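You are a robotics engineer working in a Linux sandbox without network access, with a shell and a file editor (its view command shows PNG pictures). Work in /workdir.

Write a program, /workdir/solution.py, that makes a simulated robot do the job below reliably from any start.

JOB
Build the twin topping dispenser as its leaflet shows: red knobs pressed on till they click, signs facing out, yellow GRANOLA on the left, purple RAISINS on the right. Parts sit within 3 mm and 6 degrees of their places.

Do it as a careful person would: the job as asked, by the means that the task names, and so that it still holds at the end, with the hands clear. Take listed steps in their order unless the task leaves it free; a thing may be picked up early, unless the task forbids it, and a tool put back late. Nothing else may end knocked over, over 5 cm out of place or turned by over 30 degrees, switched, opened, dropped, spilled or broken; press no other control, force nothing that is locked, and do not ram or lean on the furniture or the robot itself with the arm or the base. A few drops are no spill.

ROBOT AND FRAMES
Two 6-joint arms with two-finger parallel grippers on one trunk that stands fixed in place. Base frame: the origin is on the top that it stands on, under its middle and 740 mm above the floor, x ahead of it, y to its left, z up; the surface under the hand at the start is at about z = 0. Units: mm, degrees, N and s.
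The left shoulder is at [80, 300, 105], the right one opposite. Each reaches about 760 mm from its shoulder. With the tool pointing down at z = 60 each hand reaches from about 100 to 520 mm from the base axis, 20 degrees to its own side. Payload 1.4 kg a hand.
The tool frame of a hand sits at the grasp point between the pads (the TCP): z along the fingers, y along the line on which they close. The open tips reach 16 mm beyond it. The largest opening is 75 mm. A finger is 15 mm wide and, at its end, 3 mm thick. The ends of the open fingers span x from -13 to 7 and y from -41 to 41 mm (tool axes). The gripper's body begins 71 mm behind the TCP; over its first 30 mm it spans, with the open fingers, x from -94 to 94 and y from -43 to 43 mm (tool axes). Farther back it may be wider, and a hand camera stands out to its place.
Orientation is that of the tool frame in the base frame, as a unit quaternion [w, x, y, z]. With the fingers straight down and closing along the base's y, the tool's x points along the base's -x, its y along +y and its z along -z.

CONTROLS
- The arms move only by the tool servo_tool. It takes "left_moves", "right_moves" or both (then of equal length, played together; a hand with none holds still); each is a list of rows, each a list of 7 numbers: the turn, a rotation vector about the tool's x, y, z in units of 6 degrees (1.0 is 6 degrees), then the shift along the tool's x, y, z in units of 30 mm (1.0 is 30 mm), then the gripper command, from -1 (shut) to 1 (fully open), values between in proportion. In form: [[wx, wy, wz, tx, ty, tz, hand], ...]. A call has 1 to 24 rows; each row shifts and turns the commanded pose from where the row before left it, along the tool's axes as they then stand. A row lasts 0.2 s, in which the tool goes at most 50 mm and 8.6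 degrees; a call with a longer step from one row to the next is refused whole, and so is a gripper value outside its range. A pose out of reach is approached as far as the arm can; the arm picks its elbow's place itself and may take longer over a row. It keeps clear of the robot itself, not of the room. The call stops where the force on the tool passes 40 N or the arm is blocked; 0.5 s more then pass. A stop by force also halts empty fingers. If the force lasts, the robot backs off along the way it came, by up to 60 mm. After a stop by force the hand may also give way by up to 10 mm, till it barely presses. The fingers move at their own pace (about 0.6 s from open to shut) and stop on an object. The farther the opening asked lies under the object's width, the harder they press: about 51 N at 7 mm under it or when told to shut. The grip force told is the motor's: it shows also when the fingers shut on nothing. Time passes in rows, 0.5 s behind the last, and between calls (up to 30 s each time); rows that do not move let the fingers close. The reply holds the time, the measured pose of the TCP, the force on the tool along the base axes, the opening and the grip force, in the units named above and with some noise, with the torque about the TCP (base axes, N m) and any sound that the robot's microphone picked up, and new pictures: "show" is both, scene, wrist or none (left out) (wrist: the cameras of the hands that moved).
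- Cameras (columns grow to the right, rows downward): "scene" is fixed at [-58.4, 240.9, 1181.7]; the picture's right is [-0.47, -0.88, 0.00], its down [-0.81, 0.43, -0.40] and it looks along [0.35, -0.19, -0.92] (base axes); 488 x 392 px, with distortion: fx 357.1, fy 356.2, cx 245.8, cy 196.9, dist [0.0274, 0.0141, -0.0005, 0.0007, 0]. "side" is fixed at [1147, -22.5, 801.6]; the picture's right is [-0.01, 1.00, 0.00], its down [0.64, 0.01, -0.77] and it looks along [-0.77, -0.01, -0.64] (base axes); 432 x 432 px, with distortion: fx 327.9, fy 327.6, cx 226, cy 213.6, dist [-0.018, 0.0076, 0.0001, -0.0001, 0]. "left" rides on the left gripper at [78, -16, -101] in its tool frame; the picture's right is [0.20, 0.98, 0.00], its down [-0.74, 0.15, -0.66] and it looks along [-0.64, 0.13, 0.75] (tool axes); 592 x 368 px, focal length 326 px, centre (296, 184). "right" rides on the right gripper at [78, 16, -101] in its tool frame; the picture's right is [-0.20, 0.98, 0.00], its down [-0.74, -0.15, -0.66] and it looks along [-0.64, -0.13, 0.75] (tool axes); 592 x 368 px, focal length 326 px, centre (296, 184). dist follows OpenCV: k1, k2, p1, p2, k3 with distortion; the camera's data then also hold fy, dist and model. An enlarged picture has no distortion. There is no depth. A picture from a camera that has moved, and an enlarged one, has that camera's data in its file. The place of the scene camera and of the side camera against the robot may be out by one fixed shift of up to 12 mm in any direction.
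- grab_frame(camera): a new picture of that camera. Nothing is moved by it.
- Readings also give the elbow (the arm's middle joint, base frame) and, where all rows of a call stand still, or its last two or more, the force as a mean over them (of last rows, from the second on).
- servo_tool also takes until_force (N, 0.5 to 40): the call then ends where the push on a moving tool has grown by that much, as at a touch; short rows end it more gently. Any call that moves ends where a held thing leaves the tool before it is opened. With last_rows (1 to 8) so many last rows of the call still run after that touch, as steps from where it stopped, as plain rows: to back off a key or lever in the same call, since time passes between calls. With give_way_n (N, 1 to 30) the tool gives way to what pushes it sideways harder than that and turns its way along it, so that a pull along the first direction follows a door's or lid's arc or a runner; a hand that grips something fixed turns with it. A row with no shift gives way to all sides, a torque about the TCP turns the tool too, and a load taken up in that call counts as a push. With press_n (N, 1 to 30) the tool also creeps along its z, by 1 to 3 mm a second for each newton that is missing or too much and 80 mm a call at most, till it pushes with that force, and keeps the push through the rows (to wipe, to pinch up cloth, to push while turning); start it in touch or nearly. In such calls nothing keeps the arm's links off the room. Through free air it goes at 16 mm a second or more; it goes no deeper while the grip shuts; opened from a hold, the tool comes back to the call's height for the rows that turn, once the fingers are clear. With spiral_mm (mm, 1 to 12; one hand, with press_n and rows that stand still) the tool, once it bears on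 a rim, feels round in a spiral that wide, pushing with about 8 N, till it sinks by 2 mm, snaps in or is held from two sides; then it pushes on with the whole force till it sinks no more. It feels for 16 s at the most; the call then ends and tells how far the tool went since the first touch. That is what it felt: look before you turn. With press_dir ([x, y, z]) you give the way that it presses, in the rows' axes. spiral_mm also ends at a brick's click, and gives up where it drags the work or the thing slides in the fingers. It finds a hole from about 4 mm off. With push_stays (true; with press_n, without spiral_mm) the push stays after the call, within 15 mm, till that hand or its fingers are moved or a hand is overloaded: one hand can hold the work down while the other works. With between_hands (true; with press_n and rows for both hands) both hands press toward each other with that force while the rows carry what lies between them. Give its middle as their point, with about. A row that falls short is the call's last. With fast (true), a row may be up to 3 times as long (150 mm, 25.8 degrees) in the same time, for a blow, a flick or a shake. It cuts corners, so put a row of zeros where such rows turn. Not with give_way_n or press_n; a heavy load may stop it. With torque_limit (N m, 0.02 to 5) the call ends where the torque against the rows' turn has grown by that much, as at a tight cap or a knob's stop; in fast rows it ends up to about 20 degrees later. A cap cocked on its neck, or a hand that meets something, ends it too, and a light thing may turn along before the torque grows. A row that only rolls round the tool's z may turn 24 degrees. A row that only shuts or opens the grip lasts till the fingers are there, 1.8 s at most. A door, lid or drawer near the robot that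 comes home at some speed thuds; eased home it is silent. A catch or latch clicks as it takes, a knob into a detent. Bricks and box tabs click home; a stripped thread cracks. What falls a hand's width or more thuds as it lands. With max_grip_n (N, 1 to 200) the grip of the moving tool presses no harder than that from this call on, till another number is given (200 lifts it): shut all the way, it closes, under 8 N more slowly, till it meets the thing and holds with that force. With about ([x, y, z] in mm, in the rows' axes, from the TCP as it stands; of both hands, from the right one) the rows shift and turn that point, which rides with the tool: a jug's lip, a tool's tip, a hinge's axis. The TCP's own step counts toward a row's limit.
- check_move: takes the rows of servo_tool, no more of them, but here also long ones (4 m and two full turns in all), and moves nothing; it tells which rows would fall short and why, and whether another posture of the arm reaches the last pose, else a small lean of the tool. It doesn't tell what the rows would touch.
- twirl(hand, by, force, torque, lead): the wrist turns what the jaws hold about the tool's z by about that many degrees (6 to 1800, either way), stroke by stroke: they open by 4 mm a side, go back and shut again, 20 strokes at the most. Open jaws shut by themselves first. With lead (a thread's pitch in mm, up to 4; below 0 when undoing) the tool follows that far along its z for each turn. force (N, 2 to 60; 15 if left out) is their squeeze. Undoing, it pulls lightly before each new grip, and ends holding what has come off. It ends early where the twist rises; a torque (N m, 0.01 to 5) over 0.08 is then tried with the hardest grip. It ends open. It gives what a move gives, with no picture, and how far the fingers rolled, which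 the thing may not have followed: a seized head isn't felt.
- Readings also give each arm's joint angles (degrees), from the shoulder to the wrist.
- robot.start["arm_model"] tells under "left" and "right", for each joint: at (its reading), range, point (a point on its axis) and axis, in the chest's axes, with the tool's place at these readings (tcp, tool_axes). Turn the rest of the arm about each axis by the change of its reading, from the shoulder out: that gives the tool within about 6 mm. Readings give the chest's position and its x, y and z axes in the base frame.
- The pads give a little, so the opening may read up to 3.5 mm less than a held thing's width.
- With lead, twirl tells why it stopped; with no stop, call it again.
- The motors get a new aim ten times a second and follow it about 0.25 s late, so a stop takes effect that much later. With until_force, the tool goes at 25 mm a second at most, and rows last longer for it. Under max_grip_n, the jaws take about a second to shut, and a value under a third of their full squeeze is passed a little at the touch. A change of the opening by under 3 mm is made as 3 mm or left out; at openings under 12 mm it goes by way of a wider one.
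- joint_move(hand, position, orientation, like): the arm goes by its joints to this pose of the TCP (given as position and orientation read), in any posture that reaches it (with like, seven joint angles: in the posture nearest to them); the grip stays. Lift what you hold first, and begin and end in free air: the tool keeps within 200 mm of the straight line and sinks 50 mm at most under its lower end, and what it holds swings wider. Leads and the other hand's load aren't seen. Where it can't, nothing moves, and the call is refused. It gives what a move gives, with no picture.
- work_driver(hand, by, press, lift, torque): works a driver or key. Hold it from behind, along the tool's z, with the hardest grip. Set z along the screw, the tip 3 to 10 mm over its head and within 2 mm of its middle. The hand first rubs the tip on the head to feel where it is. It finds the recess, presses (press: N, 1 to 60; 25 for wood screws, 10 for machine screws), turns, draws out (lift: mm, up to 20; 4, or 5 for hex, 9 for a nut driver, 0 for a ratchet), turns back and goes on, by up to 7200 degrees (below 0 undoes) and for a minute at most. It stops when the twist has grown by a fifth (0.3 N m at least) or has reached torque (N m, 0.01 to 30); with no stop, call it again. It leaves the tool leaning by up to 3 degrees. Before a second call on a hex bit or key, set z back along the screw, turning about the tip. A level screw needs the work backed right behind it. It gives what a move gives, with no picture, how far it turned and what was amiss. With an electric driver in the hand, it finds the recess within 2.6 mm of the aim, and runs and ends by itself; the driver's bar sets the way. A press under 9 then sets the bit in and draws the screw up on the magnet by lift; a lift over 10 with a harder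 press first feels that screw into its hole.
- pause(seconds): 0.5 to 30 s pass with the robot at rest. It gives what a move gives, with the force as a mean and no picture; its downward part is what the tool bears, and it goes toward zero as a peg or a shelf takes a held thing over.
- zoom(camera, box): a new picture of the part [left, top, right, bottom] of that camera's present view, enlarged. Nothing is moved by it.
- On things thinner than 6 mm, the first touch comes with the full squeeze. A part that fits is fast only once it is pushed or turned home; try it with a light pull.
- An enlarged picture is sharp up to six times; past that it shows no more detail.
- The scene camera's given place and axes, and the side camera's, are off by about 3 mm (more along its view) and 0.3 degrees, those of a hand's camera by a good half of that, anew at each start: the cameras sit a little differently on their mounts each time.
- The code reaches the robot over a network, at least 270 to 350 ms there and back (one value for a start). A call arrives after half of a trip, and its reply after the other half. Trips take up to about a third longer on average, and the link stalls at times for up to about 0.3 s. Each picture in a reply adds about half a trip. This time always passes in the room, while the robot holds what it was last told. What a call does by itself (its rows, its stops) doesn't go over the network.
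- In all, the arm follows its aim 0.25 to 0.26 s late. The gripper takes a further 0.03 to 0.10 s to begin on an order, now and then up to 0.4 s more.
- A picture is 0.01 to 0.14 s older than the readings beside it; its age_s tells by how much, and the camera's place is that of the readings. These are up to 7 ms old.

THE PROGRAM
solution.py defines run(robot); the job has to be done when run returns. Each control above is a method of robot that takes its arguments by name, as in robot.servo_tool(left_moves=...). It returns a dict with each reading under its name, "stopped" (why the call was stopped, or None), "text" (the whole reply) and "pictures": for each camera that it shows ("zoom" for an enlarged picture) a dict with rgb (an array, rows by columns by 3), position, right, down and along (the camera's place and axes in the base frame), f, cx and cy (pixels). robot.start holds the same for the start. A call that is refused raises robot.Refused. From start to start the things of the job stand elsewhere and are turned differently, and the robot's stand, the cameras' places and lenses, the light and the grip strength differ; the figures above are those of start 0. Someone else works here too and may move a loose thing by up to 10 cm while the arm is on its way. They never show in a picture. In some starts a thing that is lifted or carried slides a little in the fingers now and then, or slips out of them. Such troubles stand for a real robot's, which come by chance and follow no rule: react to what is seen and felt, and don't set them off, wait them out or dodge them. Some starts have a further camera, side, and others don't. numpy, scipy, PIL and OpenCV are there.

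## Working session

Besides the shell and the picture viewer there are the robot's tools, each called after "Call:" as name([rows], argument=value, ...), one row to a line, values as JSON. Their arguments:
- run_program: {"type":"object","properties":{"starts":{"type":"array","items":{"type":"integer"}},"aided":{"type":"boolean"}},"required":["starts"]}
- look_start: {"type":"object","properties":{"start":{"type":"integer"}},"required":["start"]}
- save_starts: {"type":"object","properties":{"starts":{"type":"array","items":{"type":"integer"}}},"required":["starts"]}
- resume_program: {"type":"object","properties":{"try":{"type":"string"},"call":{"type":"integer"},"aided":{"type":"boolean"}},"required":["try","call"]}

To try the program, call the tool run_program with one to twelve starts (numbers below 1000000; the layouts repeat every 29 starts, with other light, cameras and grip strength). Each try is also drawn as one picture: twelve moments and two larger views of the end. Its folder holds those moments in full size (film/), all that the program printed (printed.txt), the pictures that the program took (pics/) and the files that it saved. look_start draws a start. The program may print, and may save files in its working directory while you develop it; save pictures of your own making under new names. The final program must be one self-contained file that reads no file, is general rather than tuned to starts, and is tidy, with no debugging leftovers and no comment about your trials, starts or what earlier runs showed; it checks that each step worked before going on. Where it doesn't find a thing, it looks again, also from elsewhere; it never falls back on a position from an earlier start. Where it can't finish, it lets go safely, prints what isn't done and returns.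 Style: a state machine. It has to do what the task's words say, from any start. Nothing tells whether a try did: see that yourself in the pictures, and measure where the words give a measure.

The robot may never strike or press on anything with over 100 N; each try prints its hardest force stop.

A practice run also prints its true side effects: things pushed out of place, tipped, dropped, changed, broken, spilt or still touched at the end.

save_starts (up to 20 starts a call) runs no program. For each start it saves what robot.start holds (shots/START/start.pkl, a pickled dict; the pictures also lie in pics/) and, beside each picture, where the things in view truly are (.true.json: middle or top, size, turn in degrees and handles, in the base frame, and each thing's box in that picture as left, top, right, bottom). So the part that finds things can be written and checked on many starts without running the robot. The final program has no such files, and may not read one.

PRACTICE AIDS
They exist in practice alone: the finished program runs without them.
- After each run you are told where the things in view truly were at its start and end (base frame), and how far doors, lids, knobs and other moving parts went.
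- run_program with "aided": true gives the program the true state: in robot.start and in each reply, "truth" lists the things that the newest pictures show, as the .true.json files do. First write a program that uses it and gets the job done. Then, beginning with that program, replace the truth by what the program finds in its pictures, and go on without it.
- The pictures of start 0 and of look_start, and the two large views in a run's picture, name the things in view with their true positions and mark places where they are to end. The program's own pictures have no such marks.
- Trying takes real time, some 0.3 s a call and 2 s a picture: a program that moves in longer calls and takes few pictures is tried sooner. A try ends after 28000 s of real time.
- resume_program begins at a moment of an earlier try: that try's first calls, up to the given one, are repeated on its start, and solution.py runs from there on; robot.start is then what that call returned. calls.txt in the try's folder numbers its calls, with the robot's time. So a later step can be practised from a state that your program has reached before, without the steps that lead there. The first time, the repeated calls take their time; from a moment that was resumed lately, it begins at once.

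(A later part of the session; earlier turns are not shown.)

Call:
run_program(starts=[0,3,5,6,7])

```text
start 0: the program ran to its end; ended at 2255 s after 1981 calls; force stops 0; side effects: td tray1 is still touched; picture: runs/018_start0/film.png
truly, at the start (base frame, mm): dispenser stand middle [334.0, 2.0, 54.0], turned -93.0 degrees; catch pan middle [353.0, 309.0, 11.0], turned -80.0 degrees; black chute middle [279.0, 196.0, 19.0], turned -69.0 degrees; wheel housing middle [104.0, 75.0, 20.0], turned 23.0 degrees; paddle wheel middle [492.0, 72.0, 21.0], turned -90.0 degrees; clear hopper middle [575.0, 398.0, 53.0], turned -156.0 degrees; granola sign middle [458.0, -7.0, 22.0], turned -102.0 degrees; hopper cover middle [485.0, 195.0, 16.0], turned -90.0 degrees; catch pan middle [406.0, -384.0, 11.0], turned -153.0 degrees; black chute middle [239.0, -218.0, 19.0], turned 164.0 degrees; wheel housing middle [323.0, -189.0, 20.0], turned 87.0 degrees; paddle wheel middle [480.0, -104.0, 21.0], turned -87.0 degrees; clear hopper middle [620.0, -384.0, 53.0], turned 120.0 degrees; raisins sign middle [509.0, -19.0, 22.0], turned -102.0 degrees; hopper cover middle [485.0, -215.0, 16.0], turned -90.0 degrees; red knob middle [138.0, 177.0, 15.0], turned 55.0 degrees
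truly, at the end (base frame, mm): dispenser stand middle [334.0, 2.0, 54.0], turned -93.0 degrees; catch pan middle [248.0, 74.0, 19.0], turned -93.0 degrees; black chute middle [279.0, 196.0, 19.0], turned -69.0 degrees; wheel housing middle [104.0, 75.0, 20.0], turned 23.0 degrees; paddle wheel middle [492.0, 72.0, 21.0], turned -90.0 degrees; clear hopper middle [575.0, 398.0, 53.0], turned -156.0 degrees; granola sign middle [458.0, -7.0, 22.0], turned -102.0 degrees; hopper cover middle [485.0, 195.0, 16.0], turned -90.0 degrees; catch pan middle [309.0, -63.0, 32.0], turned -93.0 degrees; black chute middle [239.0, -218.0, 19.0], turned 164.0 degrees; wheel housing middle [323.0, -189.0, 20.0], turned 87.0 degrees; paddle wheel middle [480.0, -104.0, 21.0], turned -87.0 degrees; clear hopper middle [620.0, -384.0, 53.0], turned 120.0 degrees; raisins sign middle [509.0, -19.0, 22.0], turned -102.0 degrees; hopper cover middle [485.0, -215.0, 16.0], turned -90.0 degrees; red knob middle [138.0, 177.0, 15.0], turned 55.0 degrees
placed 0 cpu 221 calls 1981

start 3: the program ran to its end; ended at 1287 s after 998 calls; force stops 0; side effects: none; picture: runs/018_start3/film.png
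truly, at the start (base frame, mm): dispenser stand middle [233.0, 67.0, 54.0], turned -177.0 degrees; catch pan middle [385.0, 440.0, 11.0], turned 174.0 degrees; black chute middle [185.0, 254.0, 19.0], turned 143.0 degrees; wheel housing middle [377.0, 317.0, 20.0], turned -92.0 degrees; paddle wheel middle [466.0, 188.0, 21.0], turned -81.0 degrees; clear hopper middle [555.0, 510.0, 53.0], turned -149.0 degrees; granola sign middle [437.0, 72.0, 22.0], turned -67.0 degrees; hopper cover middle [485.0, 295.0, 16.0], turned -90.0 degrees; catch pan middle [326.0, -196.0, 11.0], turned -105.0 degrees; black chute middle [277.0, -83.0, 19.0], turned 52.0 degrees; wheel housing middle [178.0, -160.0, 20.0], turned -173.0 degrees; paddle wheel middle [482.0, -14.0, 21.0], turned -85.0 degrees; clear hopper middle [455.0, -343.0, 53.0], turned -122.0 degrees; raisins sign middle [484.0, 93.0, 22.0], turned -67.0 degrees; hopper cover middle [485.0, -115.0, 16.0], turned -90.0 degrees; red knob middle [203.0, 373.0, 15.0], turned 22.0 degrees
truly, at the end (base frame, mm): dispenser stand middle [231.0, 67.0, 54.0], turned -177.0 degrees; catch pan middle [164.0, 91.0, 21.0], turned -176.0 degrees; black chute middle [296.0, 70.0, 76.0], turned 176.0 degrees; wheel housing middle [165.0, 63.0, 115.0], turned -177.0 degrees; paddle wheel middle [165.0, 75.0, 127.0], turned -177.0 degrees; clear hopper middle [555.0, 510.0, 53.0], turned -149.0 degrees; granola sign middle [437.0, 72.0, 22.0], turned -67.0 degrees; hopper cover middle [485.0, 295.0, 16.0], turned -90.0 degrees; catch pan middle [295.0, 99.0, 21.0], turned -176.0 degrees; black chute middle [166.0, 62.0, 76.0], turned 109.0 degrees; wheel housing middle [297.0, 71.0, 115.0], turned -177.0 degrees; paddle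 wheel middle [295.0, 81.0, 127.0], turned -177.0 degrees; clear hopper middle [455.0, -343.0, 53.0], turned -122.0 degrees; raisins sign middle [484.0, 93.0, 22.0], turned -67.0 degrees; hopper cover middle [485.0, -115.0, 16.0], turned -90.0 degrees; red knob middle [203.0, 373.0, 15.0], turned 22.0 degrees
placed 8 cpu 112 calls 998

start 5: the program ran to its end; ended at 17282 s after 18162 calls; force stops 0; side effects: none; picture: runs/018_start5/film.png
truly, at the start (base frame, mm): dispenser stand middle [302.0, -46.0, 54.0], turned -89.0 degrees; catch pan middle [231.0, 361.0, 11.0], turned -84.0 degrees; black chute middle [34.0, 157.0, 19.0], turned -93.0 degrees; wheel housing middle [243.0, 142.0, 20.0], turned 11.0 degrees; paddle wheel middle [458.0, 101.0, 21.0], turned -106.0 degrees; clear hopper middle [559.0, 331.0, 53.0], turned 17.0 degrees; granola sign middle [447.0, 7.0, 22.0], turned -105.0 degrees; hopper cover middle [390.0, 213.0, 16.0], turned -23.0 degrees; catch pan middle [189.0, -403.0, 11.0], turned 99.0 degrees; black chute middle [481.0, -242.0, 19.0], turned 91.0 degrees; wheel housing middle [218.0, -238.0, 20.0], turned -110.0 degrees; paddle wheel middle [480.0, -172.0, 21.0], turned -89.0 degrees; clear hopper middle [435.0, -366.0, 53.0], turned 78.0 degrees; raisins sign middle [497.0, -7.0, 22.0], turned -105.0 degrees; hopper cover middle [620.0, -419.0, 16.0], turned 64.0 degrees; red knob middle [93.0, -5.0, 15.0], turned -3.0 degrees
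truly, at the end (base frame, mm): dispenser stand middle [304.0, -47.0, 54.0], turned -89.0 degrees; catch pan middle [276.0, 17.0, 21.0], turned -89.0 degrees; black chute middle [34.0, 157.0, 19.0], turned -93.0 degrees; wheel housing middle [243.0, 142.0, 20.0], turned 11.0 degrees; paddle wheel middle [458.0, 101.0, 21.0], turned -106.0 degrees; clear hopper middle [559.0, 331.0, 53.0], turned 17.0 degrees; granola sign middle [447.0, 7.0, 22.0], turned -105.0 degrees; hopper cover middle [390.0, 213.0, 16.0], turned -23.0 degrees; catch pan middle [189.0, -403.0, 11.0], turned 99.0 degrees; black chute middle [481.0, -242.0, 19.0], turned 91.0 degrees; wheel housing middle [218.0, -238.0, 20.0], turned -110.0 degrees; paddle wheel middle [480.0, -172.0, 21.0], turned -89.0 degrees; clear hopper middle [435.0, -366.0, 53.0], turned 78.0 degrees; raisins sign middle [497.0, -7.0, 22.0], turned -105.0 degrees; hopper cover middle [620.0, -419.0, 16.0], turned 64.0 degrees; red knob middle [93.0, -5.0, 15.0], turned -3.0 degrees
placed 1 cpu 1286 calls 18162

start 6: the program ran to its end; ended at 880 s after 706 calls; force stops 0; side effects: td tray0 is still touched; picture: runs/018_start6/film.png
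truly, at the start (base frame, mm): dispenser stand middle [327.0, -163.0, 54.0], turned -80.0 degrees; catch pan middle [363.0, 225.0, 11.0], turned 91.0 degrees; black chute middle [265.0, 91.0, 19.0], turned 5.0 degrees; wheel housing middle [170.0, 207.0, 20.0], turned 67.0 degrees; paddle wheel middle [379.0, 71.0, 21.0], turned -127.0 degrees; clear hopper middle [525.0, 263.0, 53.0], turned 82.0 degrees; granola sign middle [467.0, -124.0, 22.0], turned -91.0 degrees; hopper cover middle [492.0, 92.0, 16.0], turned -88.0 degrees; catch pan middle [289.0, -399.0, 11.0], turned 22.0 degrees; black chute middle [179.0, -140.0, 19.0], turned -93.0 degrees; wheel housing middle [106.0, -436.0, 20.0], turned 34.0 degrees; paddle wheel middle [493.0, -215.0, 21.0], turned -94.0 degrees; clear hopper middle [522.0, -556.0, 53.0], turned -101.0 degrees; raisins sign middle [519.0, -124.0, 22.0], turned -91.0 degrees; hopper cover middle [481.0, -420.0, 16.0], turned -157.0 degrees; red knob middle [142.0, -54.0, 15.0], turned -71.0 degrees
truly, at the end (base frame, mm): dispenser stand middle [327.0, -163.0, 54.0], turned -80.0 degrees; catch pan middle [289.0, -104.0, 24.0], turned -80.0 degrees; black chute middle [265.0, 91.0, 19.0], turned 5.0 degrees; wheel housing middle [170.0, 207.0, 20.0], turned 67.0 degrees; paddle wheel middle [379.0, 71.0, 21.0], turned -127.0 degrees; clear hopper middle [525.0, 263.0, 53.0], turned 82.0 degrees; granola sign middle [467.0, -124.0, 22.0], turned -91.0 degrees; hopper cover middle [492.0, 92.0, 16.0], turned -88.0 degrees; catch pan middle [311.0, -235.0, 21.0], turned -79.0 degrees; black chute middle [179.0, -140.0, 19.0], turned -93.0 degrees; wheel housing middle [106.0, -436.0, 20.0], turned 34.0 degrees; paddle wheel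 middle [493.0, -215.0, 21.0], turned -94.0 degrees; clear hopper middle [522.0, -556.0, 53.0], turned -101.0 degrees; raisins sign middle [519.0, -124.0, 22.0], turned -91.0 degrees; hopper cover middle [481.0, -420.0, 16.0], turned -157.0 degrees; red knob middle [142.0, -54.0, 15.0], turned -71.0 degrees
placed 1 cpu 86 calls 700

start 7: the program ran to its end; ended at 1987 s after 1694 calls; force stops 0; side effects: none; picture: runs/018_start7/film.png
truly, at the start (base frame, mm): dispenser stand middle [267.0, -58.0, 54.0], turned -83.0 degrees; catch pan middle [256.0, 312.0, 11.0], turned -17.0 degrees; black chute middle [144.0, 128.0, 19.0], turned 179.0 degrees; wheel housing middle [33.0, 122.0, 20.0], turned 98.0 degrees; paddle wheel middle [450.0, 14.0, 21.0], turned -109.0 degrees; clear hopper middle [517.0, 269.0, 53.0], turned -74.0 degrees; granola sign middle [403.0, -77.0, 22.0], turned -95.0 degrees; hopper cover middle [334.0, 157.0, 16.0], turned -90.0 degrees; catch pan middle [358.0, -515.0, 11.0], turned -90.0 degrees; black chute middle [2.0, -167.0, 19.0], turned 93.0 degrees; wheel housing middle [203.0, -276.0, 20.0], turned 152.0 degrees; paddle wheel middle [447.0, -166.0, 21.0], turned -91.0 degrees; clear hopper middle [550.0, -401.0, 53.0], turned -112.0 degrees; raisins sign middle [455.0, -82.0, 22.0], turned -95.0 degrees; hopper cover middle [448.0, -260.0, 16.0], turned -90.0 degrees; red knob middle [66.0, -74.0, 15.0], turned 25.0 degrees
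truly, at the end (base frame, mm): dispenser stand middle [267.0, -58.0, 54.0], turned -83.0 degrees; catch pan middle [240.0, 5.0, 25.0], turned -84.0 degrees; black chute middle [275.0, -124.0, 76.0], turned 110.0 degrees; wheel housing middle [33.0, 122.0, 20.0], turned 98.0 degrees; paddle wheel middle [450.0, 14.0, 21.0], turned -109.0 degrees; clear hopper middle [517.0, 269.0, 53.0], turned -74.0 degrees; granola sign middle [403.0, -77.0, 22.0], turned -95.0 degrees; hopper cover middle [334.0, 157.0, 16.0], turned -90.0 degrees; catch pan middle [254.0, -125.0, 25.0], turned -83.0 degrees; black chute middle [2.0, -167.0, 19.0], turned 93.0 degrees; wheel housing middle [203.0, -276.0, 20.0], turned 152.0 degrees; paddle wheel middle [447.0, -166.0, 21.0], turned -91.0 degrees; clear hopper middle [550.0, -401.0, 53.0], turned -112.0 degrees; raisins sign middle [455.0, -82.0, 22.0], turned -95.0 degrees; hopper cover middle [448.0, -260.0, 16.0], turned -90.0 degrees; red knob middle [66.0, -74.0, 15.0], turned 25.0 degrees
placed 3 cpu 159 calls 1693
```

```bash
cd /workdir
for s in 0 3 5 6 7; do echo "--- $s"; grep -E "PRINT|CRASH|STOP|HEARD" runs/018_start$s/log.txt | grep -vE "PRINT (leaflet|pan|wheel|housing|hopper) \[" | head -n 22 | cut -c1-130 | sed 's/  */ /g'; done; du -sh runs/018*
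```

```text
--- 0
 106.4 c36 PRINT stand [668. 359.]
 246.7 c167 PRINT line_up: the pan doesn't come into line
 494.3 c395 PRINT release: the left arm is held back
 595.9 c456 PRINT line_up: the pan isn't where it was
 623.9 c472 PRINT missing ['pan']
 688.2 c516 PRINT line_up: the pan doesn't come into line
 713.2 c521 PRINT survey: the right arm is held back
 716.7 c532 PRINT missing ['pan']
 922.8 c740 PRINT line_up: the pan doesn't come into line
 952.6 c756 PRINT missing ['pan']
1116.9 c898 PRINT pan 1: [ 4.6 0.6 3.6 -1.2 -1.8 5.5]
1358.3 c1152 PRINT insert: the pan doesn't go in
1385.2 c1168 PRINT missing ['pan']
1634.5 c1420 PRINT insert: the pan doesn't go in
1660.2 c1436 PRINT missing ['pan']
1878.9 c1656 PRINT line_up: the pan doesn't come into line
1905.7 c1671 PRINT missing ['pan']
2142.4 c1905 PRINT pan 1: [ 5.2 -0.9 -3.3 1.3 -0.8 5.4]
2150.7 c1909 PRINT approach: the left arm is held back
2178.3 c1925 PRINT missing ['pan']
2253.5 c1981 PRINT line_up: the pan doesn't come into line
--- 3
 92.3 c29 PRINT stand [358. 154.]
 205.7 c136 PRINT pan 0: [ 5.1 0.6 2.6 -1.6 0.6 5. ]
 264.2 c189 PRINT line_up: the pan doesn't come into line
 398.4 c305 PRINT pan 0: [ 5.1 0.7 1.8 -1.1 2.4 5.2]
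 504.9 c424 PRINT line_up: the pan doesn't come into line
 593.9 c480 PRINT pan 0: [ 0.6 -0.1 -0.2 0.4 -0.5 -1.2]
 735.1 c562 PRINT pan 1: [ 0.9 -0.4 -1.3 -0. -21.8 -0.8]
 774.2 c589 PRINT pan 1: [ 1.6 0.4 -0.2 -1.5 -4. 0.9]
 798.2 c613 PRINT pan 1: [ 0.5 -1.4 0.3 -0.9 -4.8 -1.9]
 818.0 c630 PRINT pan 1: [ 0.6 -0.1 0.8 -0.4 0.5 0.8]
 865.0 c661 PRINT chute 1: [-0.4 -0.2 0.1 -0.4 0.7 -0.3]
 919.8 c706 PRINT chute 0: [-0.1 -0.1 -0.1 1. 0.4 -0.5]
 985.5 c765 PRINT housing 1: [ 0.1 -0.1 0.1 0.4 0.1 -0.3]
1054.9 c816 PRINT housing 0: [ 0.2 -0. -0.3 0.5 0.1 -0.2]
1108.4 c865 PRINT wheel 1: [ 0.4 -11.7 -0.1 -0.6 -0.3 -0.1]
1164.5 c905 PRINT wheel 0: [ 0.3 0.1 0. -0.2 0.2 0. ]
1238.1 c966 PRINT wheel 1: [ 0.1 -14.2 -0. -0.7 -0. -0.1]
1285.4 c998 PRINT wheel 1: [ 0.5 -1. 0.3 -1. -1.1 0.2]
--- 5
 107.2 c38 PRINT stand [705. 382.]
 374.6 c286 PRINT insert: the pan doesn't go in
 458.8 c342 PRINT pan 0: [ 0.2 -0.1 0. -0.2 -22.8 0.4]
 492.9 c367 PRINT pan 0: [ 0.3 0.2 0.2 -0.4 -3.9 0.2]
 525.5 c390 PRINT pan 0: [ 0.1 0.4 -0. -0.6 -3.3 0.3]
 546.6 c413 PRINT pan 0: [ 0. 0.3 -0.3 -1.2 -3.5 0.4]
 569.9 c438 PRINT pan 0: [ 0.3 0.4 0.2 -1.2 -4.4 0.5]
 588.6 c457 PRINT pan 0: [ 0. 0.3 -0. -0.7 -3.3 0.4]
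 611.5 c481 PRINT pan 0: [-0. 0.4 -0. -1.2 -3.5 0.5]
 634.3 c506 PRINT pan 0: [ 0.2 0.2 0.2 -1. -3.3 0.3]
 655.6 c529 PRINT pan 0: [ 0.1 0.4 -0. -1.1 -3.4 0.5]
 678.0 c553 PRINT pan 0: [ 0.2 0.3 -0. -1.1 -3.4 0.4]
 701.2 c578 PRINT pan 0: [ 0.1 0.3 -0.1 -1.3 -3.4 0.4]
 724.5 c603 PRINT pan 0: [ 0.2 0.3 -0.1 -1. -3.7 0.4]
 746.9 c627 PRINT pan 0: [ 0.2 0.4 -0. -0.5 -3.3 0.4]
 768.0 c650 PRINT pan 0: [ 0.2 0.3 0. -0. -3.3 0.4]
 790.2 c674 PRINT pan 0: [ 0.4 0.3 -0.2 -0.3 -4.1 0.3]
 811.2 c696 PRINT pan 0: [-0. 0.4 0.2 -0.8 -3.6 0.6]
 832.4 c719 PRINT pan 0: [ 0.2 0.3 0.3 -0.2 -3.6 0.4]
 853.4 c742 PRINT pan 0: [ 0.5 0.3 -0.3 -0.3 -4.1 0.2]
 875.1 c765 PRINT pan 0: [ 0.3 0.3 0.3 0.1 -3.8 0.4]
 896.0 c787 PRINT pan 0: [ 0.3 0.3 0.4 0.2 -3.4 0.4]
--- 6
 9.9 c11 PRINT missing ['housing']
 114.0 c37 PRINT stand [592. 332.]
 196.9 c102 PRINT pan 1: [ -0. 0.6 -0. 0.7 -22.5 -0.2]
 223.2 c121 PRINT pan 1: [-0.1 0.2 0.5 1.2 0.8 -0.1]
 566.3 c422 PRINT line_up: the pan doesn't come into line
 875.2 c700 PRINT line_up: the pan doesn't come into line
 875.2 c700 PRINT recover: servo_tool was refused: row 1 steps farther than a row can; nothing moved
 875.2 c700 PRINT recover: servo_tool was refused: row 1 steps farther than a row can; nothing moved
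 875.2 c700 PRINT recover: servo_tool was refused: row 1 steps farther than a row can; nothing moved
 875.2 c700 PRINT recover: servo_tool was refused: row 1 steps farther than a row can; nothing moved
 875.2 c700 PRINT recover: servo_tool was refused: row 1 steps farther than a row can; nothing moved
 875.2 c700 PRINT recover: servo_tool was refused: row 1 steps farther than a row can; nothing moved
--- 7
 9.6 c11 PRINT missing ['chute']
 102.5 c35 PRINT stand [486. 303.]
 177.8 c90 PRINT line_up: the pan doesn't come into line
 195.9 c103 PRINT missing ['chute']
 248.8 c133 PRINT pan 0: [ 1. 3.1 0.2 -1.2 -0.1 3.9]
 450.3 c346 PRINT line_up: the pan doesn't come into line
 467.4 c359 PRINT missing ['chute']
 686.0 c573 PRINT insert: the pan doesn't go in
 701.4 c586 PRINT missing ['chute']
 821.4 c695 PRINT line_up: the pan doesn't come into line
 840.5 c709 PRINT missing ['chute']
1065.0 c935 PRINT line_up: the pan doesn't come into line
1083.7 c949 PRINT missing ['chute']
1153.3 c997 PRINT pan 0: [ 0.5 0.2 0.2 -0.4 0.6 1.8]
1195.7 c1016 PRINT carry: servo_tool was refused: row 8 steps farther than a row can; nothing moved
1211.4 c1028 PRINT missing ['chute']
1418.7 c1219 PRINT pan 1: [ 4.7 -0.1 -1. -0.2 1.7 4.7]
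1441.1 c1240 PRINT pan 0: [ 4.4 -0.2 0. 0.3 1.8 4.6]
1554.9 c1344 PRINT pan 1: [ 4.9 0.6 -0.1 0.1 1.4 5.3]
1724.8 c1479 PRINT line_up: the pan doesn't come into line
1742.9 c1493 PRINT missing ['chute']
1809.6 c1543 PRINT pan 1: [ 0.5 0.4 -0.3 0.4 0.2 -1.2]
520M	runs/018_start0
233M	runs/018_start3
4.0G	runs/018_start5
162M	runs/018_start6
433M	runs/018_start7
```

```bash
cd /workdir && ls && wc -l src/* && df -h . && du -sh runs
```

```text
__pycache__
old
pics
runs
shots
solution.py
src
start0
tools
v
   120 src/a_base.py
   168 src/b_shape.py
   134 src/c_models.py
   336 src/d_vision.py
   195 src/e_arm.py
   191 src/f_rig.py
   118 src/g_kinds.py
   363 src/h_plan.py
   236 src/i_sight.py
   446 src/j_job.py
  2307 total
Filesystem      Size  Used Avail Use% Mounted on
/dev/vda        252G  7.8G   74G  10% /
6.3G	runs
```

```bash
cd /workdir && cat tools/harness.py && cat tools/mk.sh && cat tools/dev.py src/dev.py 2>/dev/null; ls tools
```

```text
# ---- development harness: logging, overlays, state pickles, resume
import io,os,sys,traceback
_LOG=open('log.txt','w',buffering=1);_T=[0.,0]
def log(*a): _LOG.write('%6.1f c%d '%tuple(_T)+' '.join(x if isinstance(x,str) else np.array2string(np.asarray(x,float),precision=1,suppress_small=True,floatmode='fixed') for x in a)+'\n')
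_print=print
def print(*a): log('PRINT',' '.join(map(str,a)))
_call=Rig.call
def _call2(s,control,**k):
    r=_call(s,control,**k);_T[0]=r.get('t',_T[0]);_T[1]+=1
    if r.get('stopped'): log('STOP',r['stopped'])
    for w in('thud','click','crack','slid','slip'):
        for l in r['text'].split('\n'):
            if w in l and not l.startswith('stopped'): log('HEARD',l[:200]);break
    if control=='servo_tool':
        for h,a in s.arms.items():
            if h+'_moves' in k: _last[h]=len(k[h+'_moves'])
    return r
_last={};Rig.call=_call2
_moves=[];_play=Rig.play
def _play2(s,paths,**k):
    q0={a:a.q for a in paths};r=_play(s,paths,**k)
    for a,p in paths.items(): _moves.append((a.name,len(p),q0[a],a.goal,a.q,inverse(inv(a.shoulder)@a.aim),a.heading,a.trim,a.lag(),a.stray(),a.load is not None,_job[0].state.__name__ if _job[0] else ''))
    for a,p in paths.items(): log('   mv',a.name[0],'n%d'%len(p),'lag',a.lag(),'F',a.force,'gap %.1f'%a.gap)
    return r
Rig.play=_play2
_study=Sight.study;_n=[0];_job=[None]
def _study2(s,views,suspect=None):
    _n[0]+=1;names={id(c):n for n,c in s.rig.cameras.items()}
    data=[(names[id(v.camera)],cv2.imencode('.jpg',v.rgb,[1,97,cv2.IMWRITE_JPEG_SAMPLING_FACTOR,cv2.IMWRITE_JPEG_SAMPLING_FACTOR_444])[1],v.f,v.centre+.5) for v in views]
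    _job[0].looked=(data,suspect);save_job(_job[0],'look%03d.pkl'%_n[0]);_job[0].looked=None
    t0=time.process_time();L=suspect.local if suspect else None
    fit,ch=_study(s,views,suspect)
    if ch is not None: log("  CHANGE",twist(ch))
    log('  look%d'%_n[0],'+'.join(names[id(v.camera)][:2] for v in views),'%.1fs'%(time.process_time()-t0),*(['d',twist(inv(L)@suspect.local),'*%d/%.2f'%(fit.seen[suspect],fit.support[suspect])] if suspect else []),' '.join('%s %d/%.2f'%(t.kind.name[:3],fit.seen[t],fit.support[t]) for t in fit.things if fit.seen[t]>25 and t is not suspect and (fit.support[t]<.36 or t.kind.name=='stand')))
    return fit,ch
Sight.study=_study2
_pan=Rig.panorama
def _pan2(s,*a):
    v=_pan(s,*a)
    if not os.path.exists('pano.pkl') and _T[1]<30: pickle.dump(dict(pic=png(dict(rgb=v.rgb,f=v.f,cx=v.centre[0]+.5,cy=v.centre[1]+.5)),start=dict(s.robot.start),q={h:a.q for h,a in s.arms.items()}),open('pano.pkl','wb'))
    return v
Rig.panorama=_pan2
_miss=Job.miss
def _miss2(s,o):
    m=_miss(s,o);log('  miss',o,m);return m
Job.miss=_miss2
def save_job(job,path):
    class P(pickle.Pickler):
        def persistent_id(s,o):
            if o is job.rig.robot: return 'robot'
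            if isinstance(o,Site): return 'N' if path.startswith('look') else None
            if isinstance(o,Kind): return 'K'+o.name
            if isinstance(o,Shape): return 'S'+next((n for n,k in job.bench.kinds.items() if k.shape is o),'')
            if isinstance(o,type) and o.__name__ in globals() and globals()[o.__name__] is o: return 'C'+o.__name__
            if o is job.bench.chart and o is not None:
                if _chart[0] is not o:
                    _chart[:]=o,os.path.abspath('chart%d.npz'%_T[1]);v=o[0].__self__;np.savez_compressed(_chart[1],d=o[2].astype(np.uint16),f=v.f,c=v.centre)
                return 'H'+_chart[1]
    old=job.state;job.state=old.__name__ if old else None;tr=job.__dict__.pop('trouble',None)
    with open(path,'wb') as f: P(f).dump(job.__dict__ and (job,_T[1]))
    job.state=old;job.trouble=tr
_chart=[None,None];_KF=[]
def load_job(robot,path):
    if not _KF: _KF.extend((make_kinds(),finger_shape()))
    K,F=_KF;ch=[]
    class U(pickle.Unpickler):
        def persistent_load(s,i):
            if i=='robot': return robot
            if i=='N': return None
            if i[0]=='H': ch.append(i[1:]);return None
            return K[i[1:]] if i[0]=='K' else globals()[i[1:]] if i[0]=='C' else K[i[1:]].shape if i[1:] else F
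    job,n=U(open(path,'rb')).load();job.state=getattr(job,job.state) if job.state else None;_T[1]=n
    if ch:
        z=np.load(ch[0]);v=View(dict(rgb=np.zeros((8,8,3),np.uint8),f=float(z['f']),cx=z['c'][0]+.5,cy=z['c'][1]+.5),job.rig.cameras['scene']);job.bench.chart=(v.project,v.f,z['d'].astype(np.float32));_chart[:]=job.bench.chart,ch[0]
    return job
def _reduce(self,protocol): return _new,(type(self),),self.__dict__
def _new(c): return c.__new__(c)
def report(job):
    b=job.bench
    if not b.all('stand'): return
    for t in b.things:
        if t.station is not None:
            N=b.stand.pose@shift(STATIONS[t.station],0,0)@t.kind.seat;P=t.kind.twin(t.pose,N)
            log('END',t.kind.name,str(t.station),(P[:3,3]-N[:3,3])@b.stand.pose[:3,:3],'%.1f'%apart(P,N)[1])
def run(robot):
    conf=eval(open('/workdir/tools/conf.txt').read())
    resume=conf.get('resume') if robot.start['t']>0 else None
    job=load_job(robot,resume) if resume else Job(robot)
    _job[0]=job
    try:
        if resume and 'experiment' in globals(): return experiment(job)
        while job.state:
            m=job.move;name=job.state.__name__
            log('==',name,*([m.thing.kind.name,m.arm.name,'st %s'%job.station,'relay' if m.target.station is None else '','cost %.1f w %.0f'%(m.cost,m.width),m.way[0],m.way[-1]] if m and name not in('choose','survey','finish') else []),'cpu %.0f'%time.process_time())
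            if name in('choose','line_up','carry','release','press','insert'): save_job(job,'job%d.pkl'%_T[1])
            if name=='choose' and job.open_seats() and job.open_seats()[0][0]==conf.get('stop'): break
            job.step()
    except Exception:
        log('CRASH',traceback.format_exc());_print(traceback.format_exc()[-600:])
    pickle.dump(_moves,open('moves.pkl','wb'));save_job(job,'job_end.pkl');report(job)
    _print('placed',sum(t.station is not None for t in job.bench.things),'cpu %.0f'%time.process_time(),'calls',_T[1])
#!/bin/bash
# dev build: tools/mk.sh "conf dict" [experiment.py]
cd /workdir; echo "${1:-{\}}" > tools/conf.txt; cat src/[a-y]_*.py tools/dev.py tools/harness.py $2 > solution.py; python -m py_compile solution.py

# ---- development helpers (not in the final program)
import pickle,time
TRUE_KIND={'dispenser stand':'stand','catch pan':'pan','black chute':'chute','wheel housing':'housing','paddle wheel':'wheel','clear hopper':'hopper','granola sign':'granola','raisins sign':'raisins','hopper cover':'cover','red knob':'knob'}
TRUE_OFF={'pan':(0,8.5,0),'wheel':(0,10.5,20.6),'hopper':(0,4,0),'granola':(0,0,4),'raisins':(0,0,4)}
def truth_poses(truth):
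    out=[]
    for t in truth:
        k=TRUE_KIND.get(t['name'])
        if k is None: continue
        T=flat(t['centre'][0],t['centre'][1],t['yaw']);out.append((k,T@shift(TRUE_OFF.get(k,(0,0,0)))))
        if k=='granola': out.append(('rack',T@shift(0,26,0)))
    return out
def unpng(p): return dict(p,rgb=cv2.imdecode(p['rgb'],1)) if p['rgb'].ndim<3 else p
def png(p): return dict(p,rgb=cv2.imencode('.png',p['rgb'])[1])
def draw(view,things,hiders=None,scale=1,gain=1.,gap=5):
    im=(255*(view.rgb[...,::-1]/255.)**(1/gain)).astype(np.uint8)
    im=cv2.resize(im,None,fx=scale,fy=scale,interpolation=cv2.INTER_CUBIC if scale>=1 else cv2.INTER_AREA)
    for t in things:
        i=visible_edges(view,t,things if hiders is None else hiders,gap/scale)
        for u,v in (view.project(apply(t.pose,t.shape.points[i]))[0]+.5)*scale:
            if 0<=u<im.shape[1] and 0<=v<im.shape[0]: im[int(v),int(u)]=(0,255,255) if t.shape.tint else (255,0,255)
    return im
all29.sh
armdata.pkl
build.sh
c1.py
conf.txt
dev.py
dims.json
harness.py
ld.py
lib.py
lk.py
mk.sh
mont.py
sub.py
t1.py
t2.py
t3.py
t4.py
t5.py
t6.py
t7.py
t8.py
t9.py
tl.sh
truth.pkl
x1.py
```

```bash
cd /workdir && cat src/a_base.py src/b_shape.py
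```

```text
"""Builds the twin topping dispenser with a two-armed robot. Units: mm, degrees, N."""
import itertools
import re

import cv2
import numpy as np
from scipy import ndimage
from scipy.spatial import ConvexHull

cv2.setNumThreads(1)

# ---------------------------------------------------------------- poses

X, Y, Z = np.eye(3)
SIDE = {"left": 1, "right": -1}
OTHER = {"left": "right", "right": "left"}


def unit(v):
    v = np.asarray(v, float)
    return v / np.maximum(np.linalg.norm(v, axis=-1, keepdims=True), 1e-12)


def norm(v):
    return float(np.linalg.norm(v))


def cross(a, b):
    return a[..., [1, 2, 0]] * b[..., [2, 0, 1]] - a[..., [2, 0, 1]] * b[..., [1, 2, 0]]


def wrap(deg, period=360.0):
    return (deg + period / 2) % period - period / 2


def shift(x, y=None, z=None):
    T = np.eye(4)
    T[:3, 3] = x if y is None else (x, y, z)
    return T


def turn(axis, deg=None):
    """A turn by deg about axis, or by a rotation vector in degrees."""
    w = np.asarray(axis, float) if deg is None else unit(axis) * deg
    T = np.eye(4)
    T[:3, :3] = cv2.Rodrigues(np.radians(w))[0]
    return T


def inv(T):
    U = np.eye(4)
    U[:3, :3] = T[:3, :3].T
    U[:3, 3] = -U[:3, :3] @ T[:3, 3]
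    return U


def apply(T, points):
    return np.asarray(points, float) @ T[:3, :3].T + T[:3, 3]


def rotvec(T):
    return np.degrees(cv2.Rodrigues(np.ascontiguousarray(T[:3, :3]))[0].ravel())


def twist(T):
    """The six numbers of a pose: rotation vector, then shift."""
    return np.concatenate([rotvec(T), T[:3, 3]])


def untwist(d):
    T = turn(d[:3])
    T[:3, 3] = d[3:]
    return T


def mirror(x=1, y=1):
    return np.diag([x, y, 1.0, 1.0])


def turns(axis, count):
    return np.array([turn(axis, 360 * k / count) for k in range(count)])


def moved(T, step):
    """Poses shifted by a step along the base axes."""
    T = np.array(T)
    T[..., :3, 3] += step
    return T


def flat(x, y, yaw, z=0.0):
    return shift(x, y, z) @ turn(Z, yaw)


def yaw_of(T):
    return float(np.degrees(np.arctan2(T[1, 0], T[0, 0])))


def apart(A, B):
    """Distance and angle between two poses."""
    return norm(A[:3, 3] - B[:3, 3]), norm(rotvec(inv(A) @ B))


def blend(A, B, s):
    T = A @ turn(rotvec(inv(A) @ B) * s)
    T[:3, 3] = A[:3, 3] + s * (B[:3, 3] - A[:3, 3])
    return T


def axes_pose(point, x, y, z):
    U, _, Vt = np.linalg.svd(np.column_stack([x, y, z]))
    T = shift(point)
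    T[:3, :3] = U @ Vt
    return T


def quaternion_pose(point, q):
    w, v = q[0], np.array(q[1:])
    return shift(point) @ turn(v, 2 * np.degrees(np.arctan2(norm(v), w)))


# ---------------------------------------------------------------- shapes

EDGE_STEP = 2.0
FIELD_BORDER = 36.0


def box_corners(x, y, z):
    return np.array(list(itertools.product(x, y, z)), float)


def prism(outline, axis, span):
    """Corners of an outline in the two other axes, drawn out along one axis."""
    return np.array([np.insert(np.array(p, float), axis, s) for p in outline for s in span])


def swept(profile, sides, stretch=(0, 0)):
    """For each point (r, z) of a profile, its places around the z axis."""
    spokes = (turn(Z, 180 / sides) @ turns(Z, sides))[:, :2, 0]
    return np.array([np.c_[r * spokes + np.sign(spokes) * stretch, np.full(sides, z)] for r, z in profile])


def spread_out(points, count):
    """So many of the points, each as far as can be from those before."""
    chosen = [int(np.argmax(np.linalg.norm(points - points.mean(0), axis=1)))]
    distance = np.full(len(points), np.inf)
    while len(chosen) < count:
        distance = np.minimum(distance, np.linalg.norm(points - points[chosen[-1]], axis=1))
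        chosen.append(int(np.argmax(distance)))
    return points[chosen]


class Shape:
    """A rigid thing made of convex pieces. It knows its edges, what it hides and how far away it is."""

    def __init__(self, tint=None):
        self.tint = tint
        self.corners, self.lines, self.pieces, self.inner = [], [], [], []

    def piece(self, corners, at=None, clear=False, edges=True, tinted=True):
        corners = corners if at is None else apply(at, corners)
        hull = ConvexHull(corners)
        planes = hull.equations
        self.pieces.append((np.unique(planes.round(5), axis=0), not clear, corners))
        if tinted:
            mix = np.random.default_rng(len(self.pieces)).dirichlet([0.3] * len(corners), int(hull.area / 40) + 1)
            self.inner.extend(mix @ corners)
        first = len(self.corners)
        self.corners.extend(corners)
        for face, others in enumerate(hull.neighbors if edges else []):
            for k, other in enumerate(others):
                n1, n2 = planes[face, :3], planes[other, :3]
                if face < other and n1 @ n2 < 0.9999:
                    i, j = np.delete(hull.simplices[face], k) + first
                    self.lines.append((i, j, n1, n2, n1 @ n2 > 0.94, clear, True))

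    def box(self, x, y, z, **how):
        self.piece(box_corners(x, y, z), **how)

    def lathe(self, profile, at=None, sides=24, stretch=(0, 0)):
        """Edges of a body of revolution, its quarters drawn apart by stretch. The profile (r, z) runs with the
        material on its left; where it bends by little, only the outline shows."""
        at = np.eye(4) if at is None else at
        first = len(self.corners)
        self.corners.extend(apply(at, swept(profile, sides, stretch).reshape(-1, 3)))
        run = unit(np.diff(profile, axis=0))

        def normal(band, k):
            a = (k + 1) * 2 * np.pi / sides
            return at[:3, :3] @ (run[band, 1] * np.cos(a), run[band, 1] * np.sin(a), -run[band, 0])

        for band, k in itertools.product(range(len(run)), range(sides)):
            i = first + band * sides + k
            if band:
                j, rounded = first + band * sides + (k + 1) % sides, run[band - 1] @ run[band] > 0.85
                self.lines.append((i, j, normal(band - 1, k), normal(band, k), rounded, False, False))
            if run[band, 1] > 0.2:
                self.lines.append((i, i + sides, normal(band, k - 1), normal(band, k), True, False, False))

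    def rod(self, radius, span, at=None, tinted=True):
        """The body of a round piece whose edges come from lathe."""
        self.piece(swept([(radius - 0.1, z) for z in span], 16).reshape(-1, 3), at, edges=False, tinted=tinted)

    def ring(self, profile, sides=12, stretch=(0, 0)):
        """The body of a hollow round piece with a convex profile (r, z)."""
        points = swept(profile, sides, stretch)
        for k in range(sides):
            self.piece(points[:, [k - 1, k]].reshape(-1, 3), edges=False)

    def finish(self):
        V = np.array(self.corners)
        self.lower, self.upper = V.min(0), V.max(0)
        self.middle, self.radius = (self.lower + self.upper) / 2, norm(self.upper - self.lower) / 2
        self.hull = V[ConvexHull(V).vertices]
        opaque = [p for p in self.pieces if p[1]]
        self.hiders = [p[0].astype(np.float32) for p in opaque]
        self.hider_middles = np.array([(p[2].max(0) + p[2].min(0)) / 2 for p in opaque])
        self.hider_radii = np.array([norm(np.ptp(p[2], axis=0)) / 2 for p in opaque])
        self.sample_edges(V)
        self.skin = spread_out(np.vstack([self.points, self.inner]), int(15 + 0.7 * self.radius))
        self.inner = np.random.default_rng(0).permutation(np.array(self.inner))[:40]
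        self.sample_distances()
        return self

    def sample_edges(self, V):
        """Put points along the edges, leaving out those that are seams or lie inside."""
        i, j, n1, n2, smooth, clear, hulled = (np.array(c) for c in zip(*self.lines))
        length = np.linalg.norm(V[i] - V[j], axis=1)
        count = np.where(length < 1.2, 0, np.maximum(1, length // EDGE_STEP)).astype(int)
        line = np.repeat(np.arange(len(i)), count)
        along = (np.concatenate([np.arange(c) for c in count]) + 0.5) / count[line]
        points = V[i[line]] + along[:, None] * (V[j] - V[i])[line]
        run, out = unit(V[j] - V[i])[line], unit(n1 + n2)[line]
        angles = np.radians(np.arange(3, 360, 10))[:, None, None]
        ring = points + 0.12 * (np.cos(angles) * out + np.sin(angles) * cross(run, out))
        filled = np.zeros(ring.shape[:2], bool)
        for planes, _, corners in self.pieces:
            near = np.all((points > corners.min(0) - 0.2) & (points < corners.max(0) + 0.2), axis=1)
            filled[:, near] |= (ring[:, near] @ planes[:, :3].T + planes[:, 3]).max(-1) < 1e-4
        share = filled.mean(0)
        keep = ~hulled[line] | (np.abs(share - 0.5) > 0.04) & (share < 0.9) | smooth[line] & (share < 0.55)
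        hollow = hulled[line] & (share > 0.55)
        free = -(filled * 1.0 - 0.5)[:, :, None] * (ring - points)
        out = np.where(hollow[:, None], unit(free.sum(0)), out)
        self.points, self.run, self.out, self.hollow = points[keep], run[keep], out[keep], hollow[keep]
        self.line, self.along = line[keep], along[keep]
        self.n1, self.n2, self.smooth, self.clear = (a[self.line] for a in (n1, n2, smooth, clear))
        self.rank = (np.arange(len(self.line)) * 0.618034) % 1

    def sample_distances(self):
        """A grid of distances: from the pieces' faces close by, from the nearest filled cell farther off."""
        self.cell = float(np.clip(self.radius / 45, 2.0, 7.0))
        self.origin = self.lower - FIELD_BORDER
        size = ((self.upper + FIELD_BORDER - self.origin) / self.cell).astype(int) + 2
        near = np.full(size, 99, np.float32)
        for planes, _, corners in self.pieces:
            low, high = (((c - self.origin) / self.cell).astype(int) for c in (corners.min(0), corners.max(0)))
            part = tuple(slice(a - 3, b + 5) for a, b in zip(low, high))
            grid = np.moveaxis(np.mgrid[part], 0, -1) * self.cell + self.origin
            near[part] = np.minimum(near[part], (grid @ planes[:, :3].T + planes[:, 3]).max(-1))
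        far = ndimage.distance_transform_edt(near > 0.5 * self.cell).astype(np.float32) * self.cell
        self.field = np.where(near < 2 * self.cell, np.where(far > near + self.cell, far - 0.5 * self.cell, near), far)

    def distance(self, points):
        """How far points in the shape's own frame are from it."""
        near = np.clip(points, self.origin, self.upper + FIELD_BORDER)
        cells = np.moveaxis((near - self.origin) / self.cell, -1, 0)
        return ndimage.map_coordinates(self.field, cells, order=1) + np.linalg.norm(points - near, axis=-1)

    def hides(self, eye, points):
        """Which of the points lie behind this shape as seen from the eye, all in its own frame."""
        hidden = np.zeros(len(points), bool)
        rays = (points - eye).astype(np.float32)
        reach = np.linalg.norm(rays, axis=1)
        offset = self.hider_middles - eye
        ahead = offset @ (rays / reach[:, None]).T
        radii = self.hider_radii[:, None]
        close = ((offset ** 2).sum(1)[:, None] - ahead ** 2 < radii ** 2) & (ahead - radii < reach)
        for k in np.flatnonzero(close.any(1)):
            which = np.flatnonzero(close[k] & ~hidden)
            planes = self.hiders[k]
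            rate = planes[:, :3] @ rays[which].T
            rate[np.abs(rate) < 1e-6] = 1e-6
            meet = -(planes[:, :3] @ eye + planes[:, 3]).astype(np.float32)[:, None] / rate
            enter = np.where(rate < 0, meet, 0).max(0, initial=0)
            hidden[which] = enter < np.where(rate > 0, meet, 1).min(0, initial=1)
        return hidden
```

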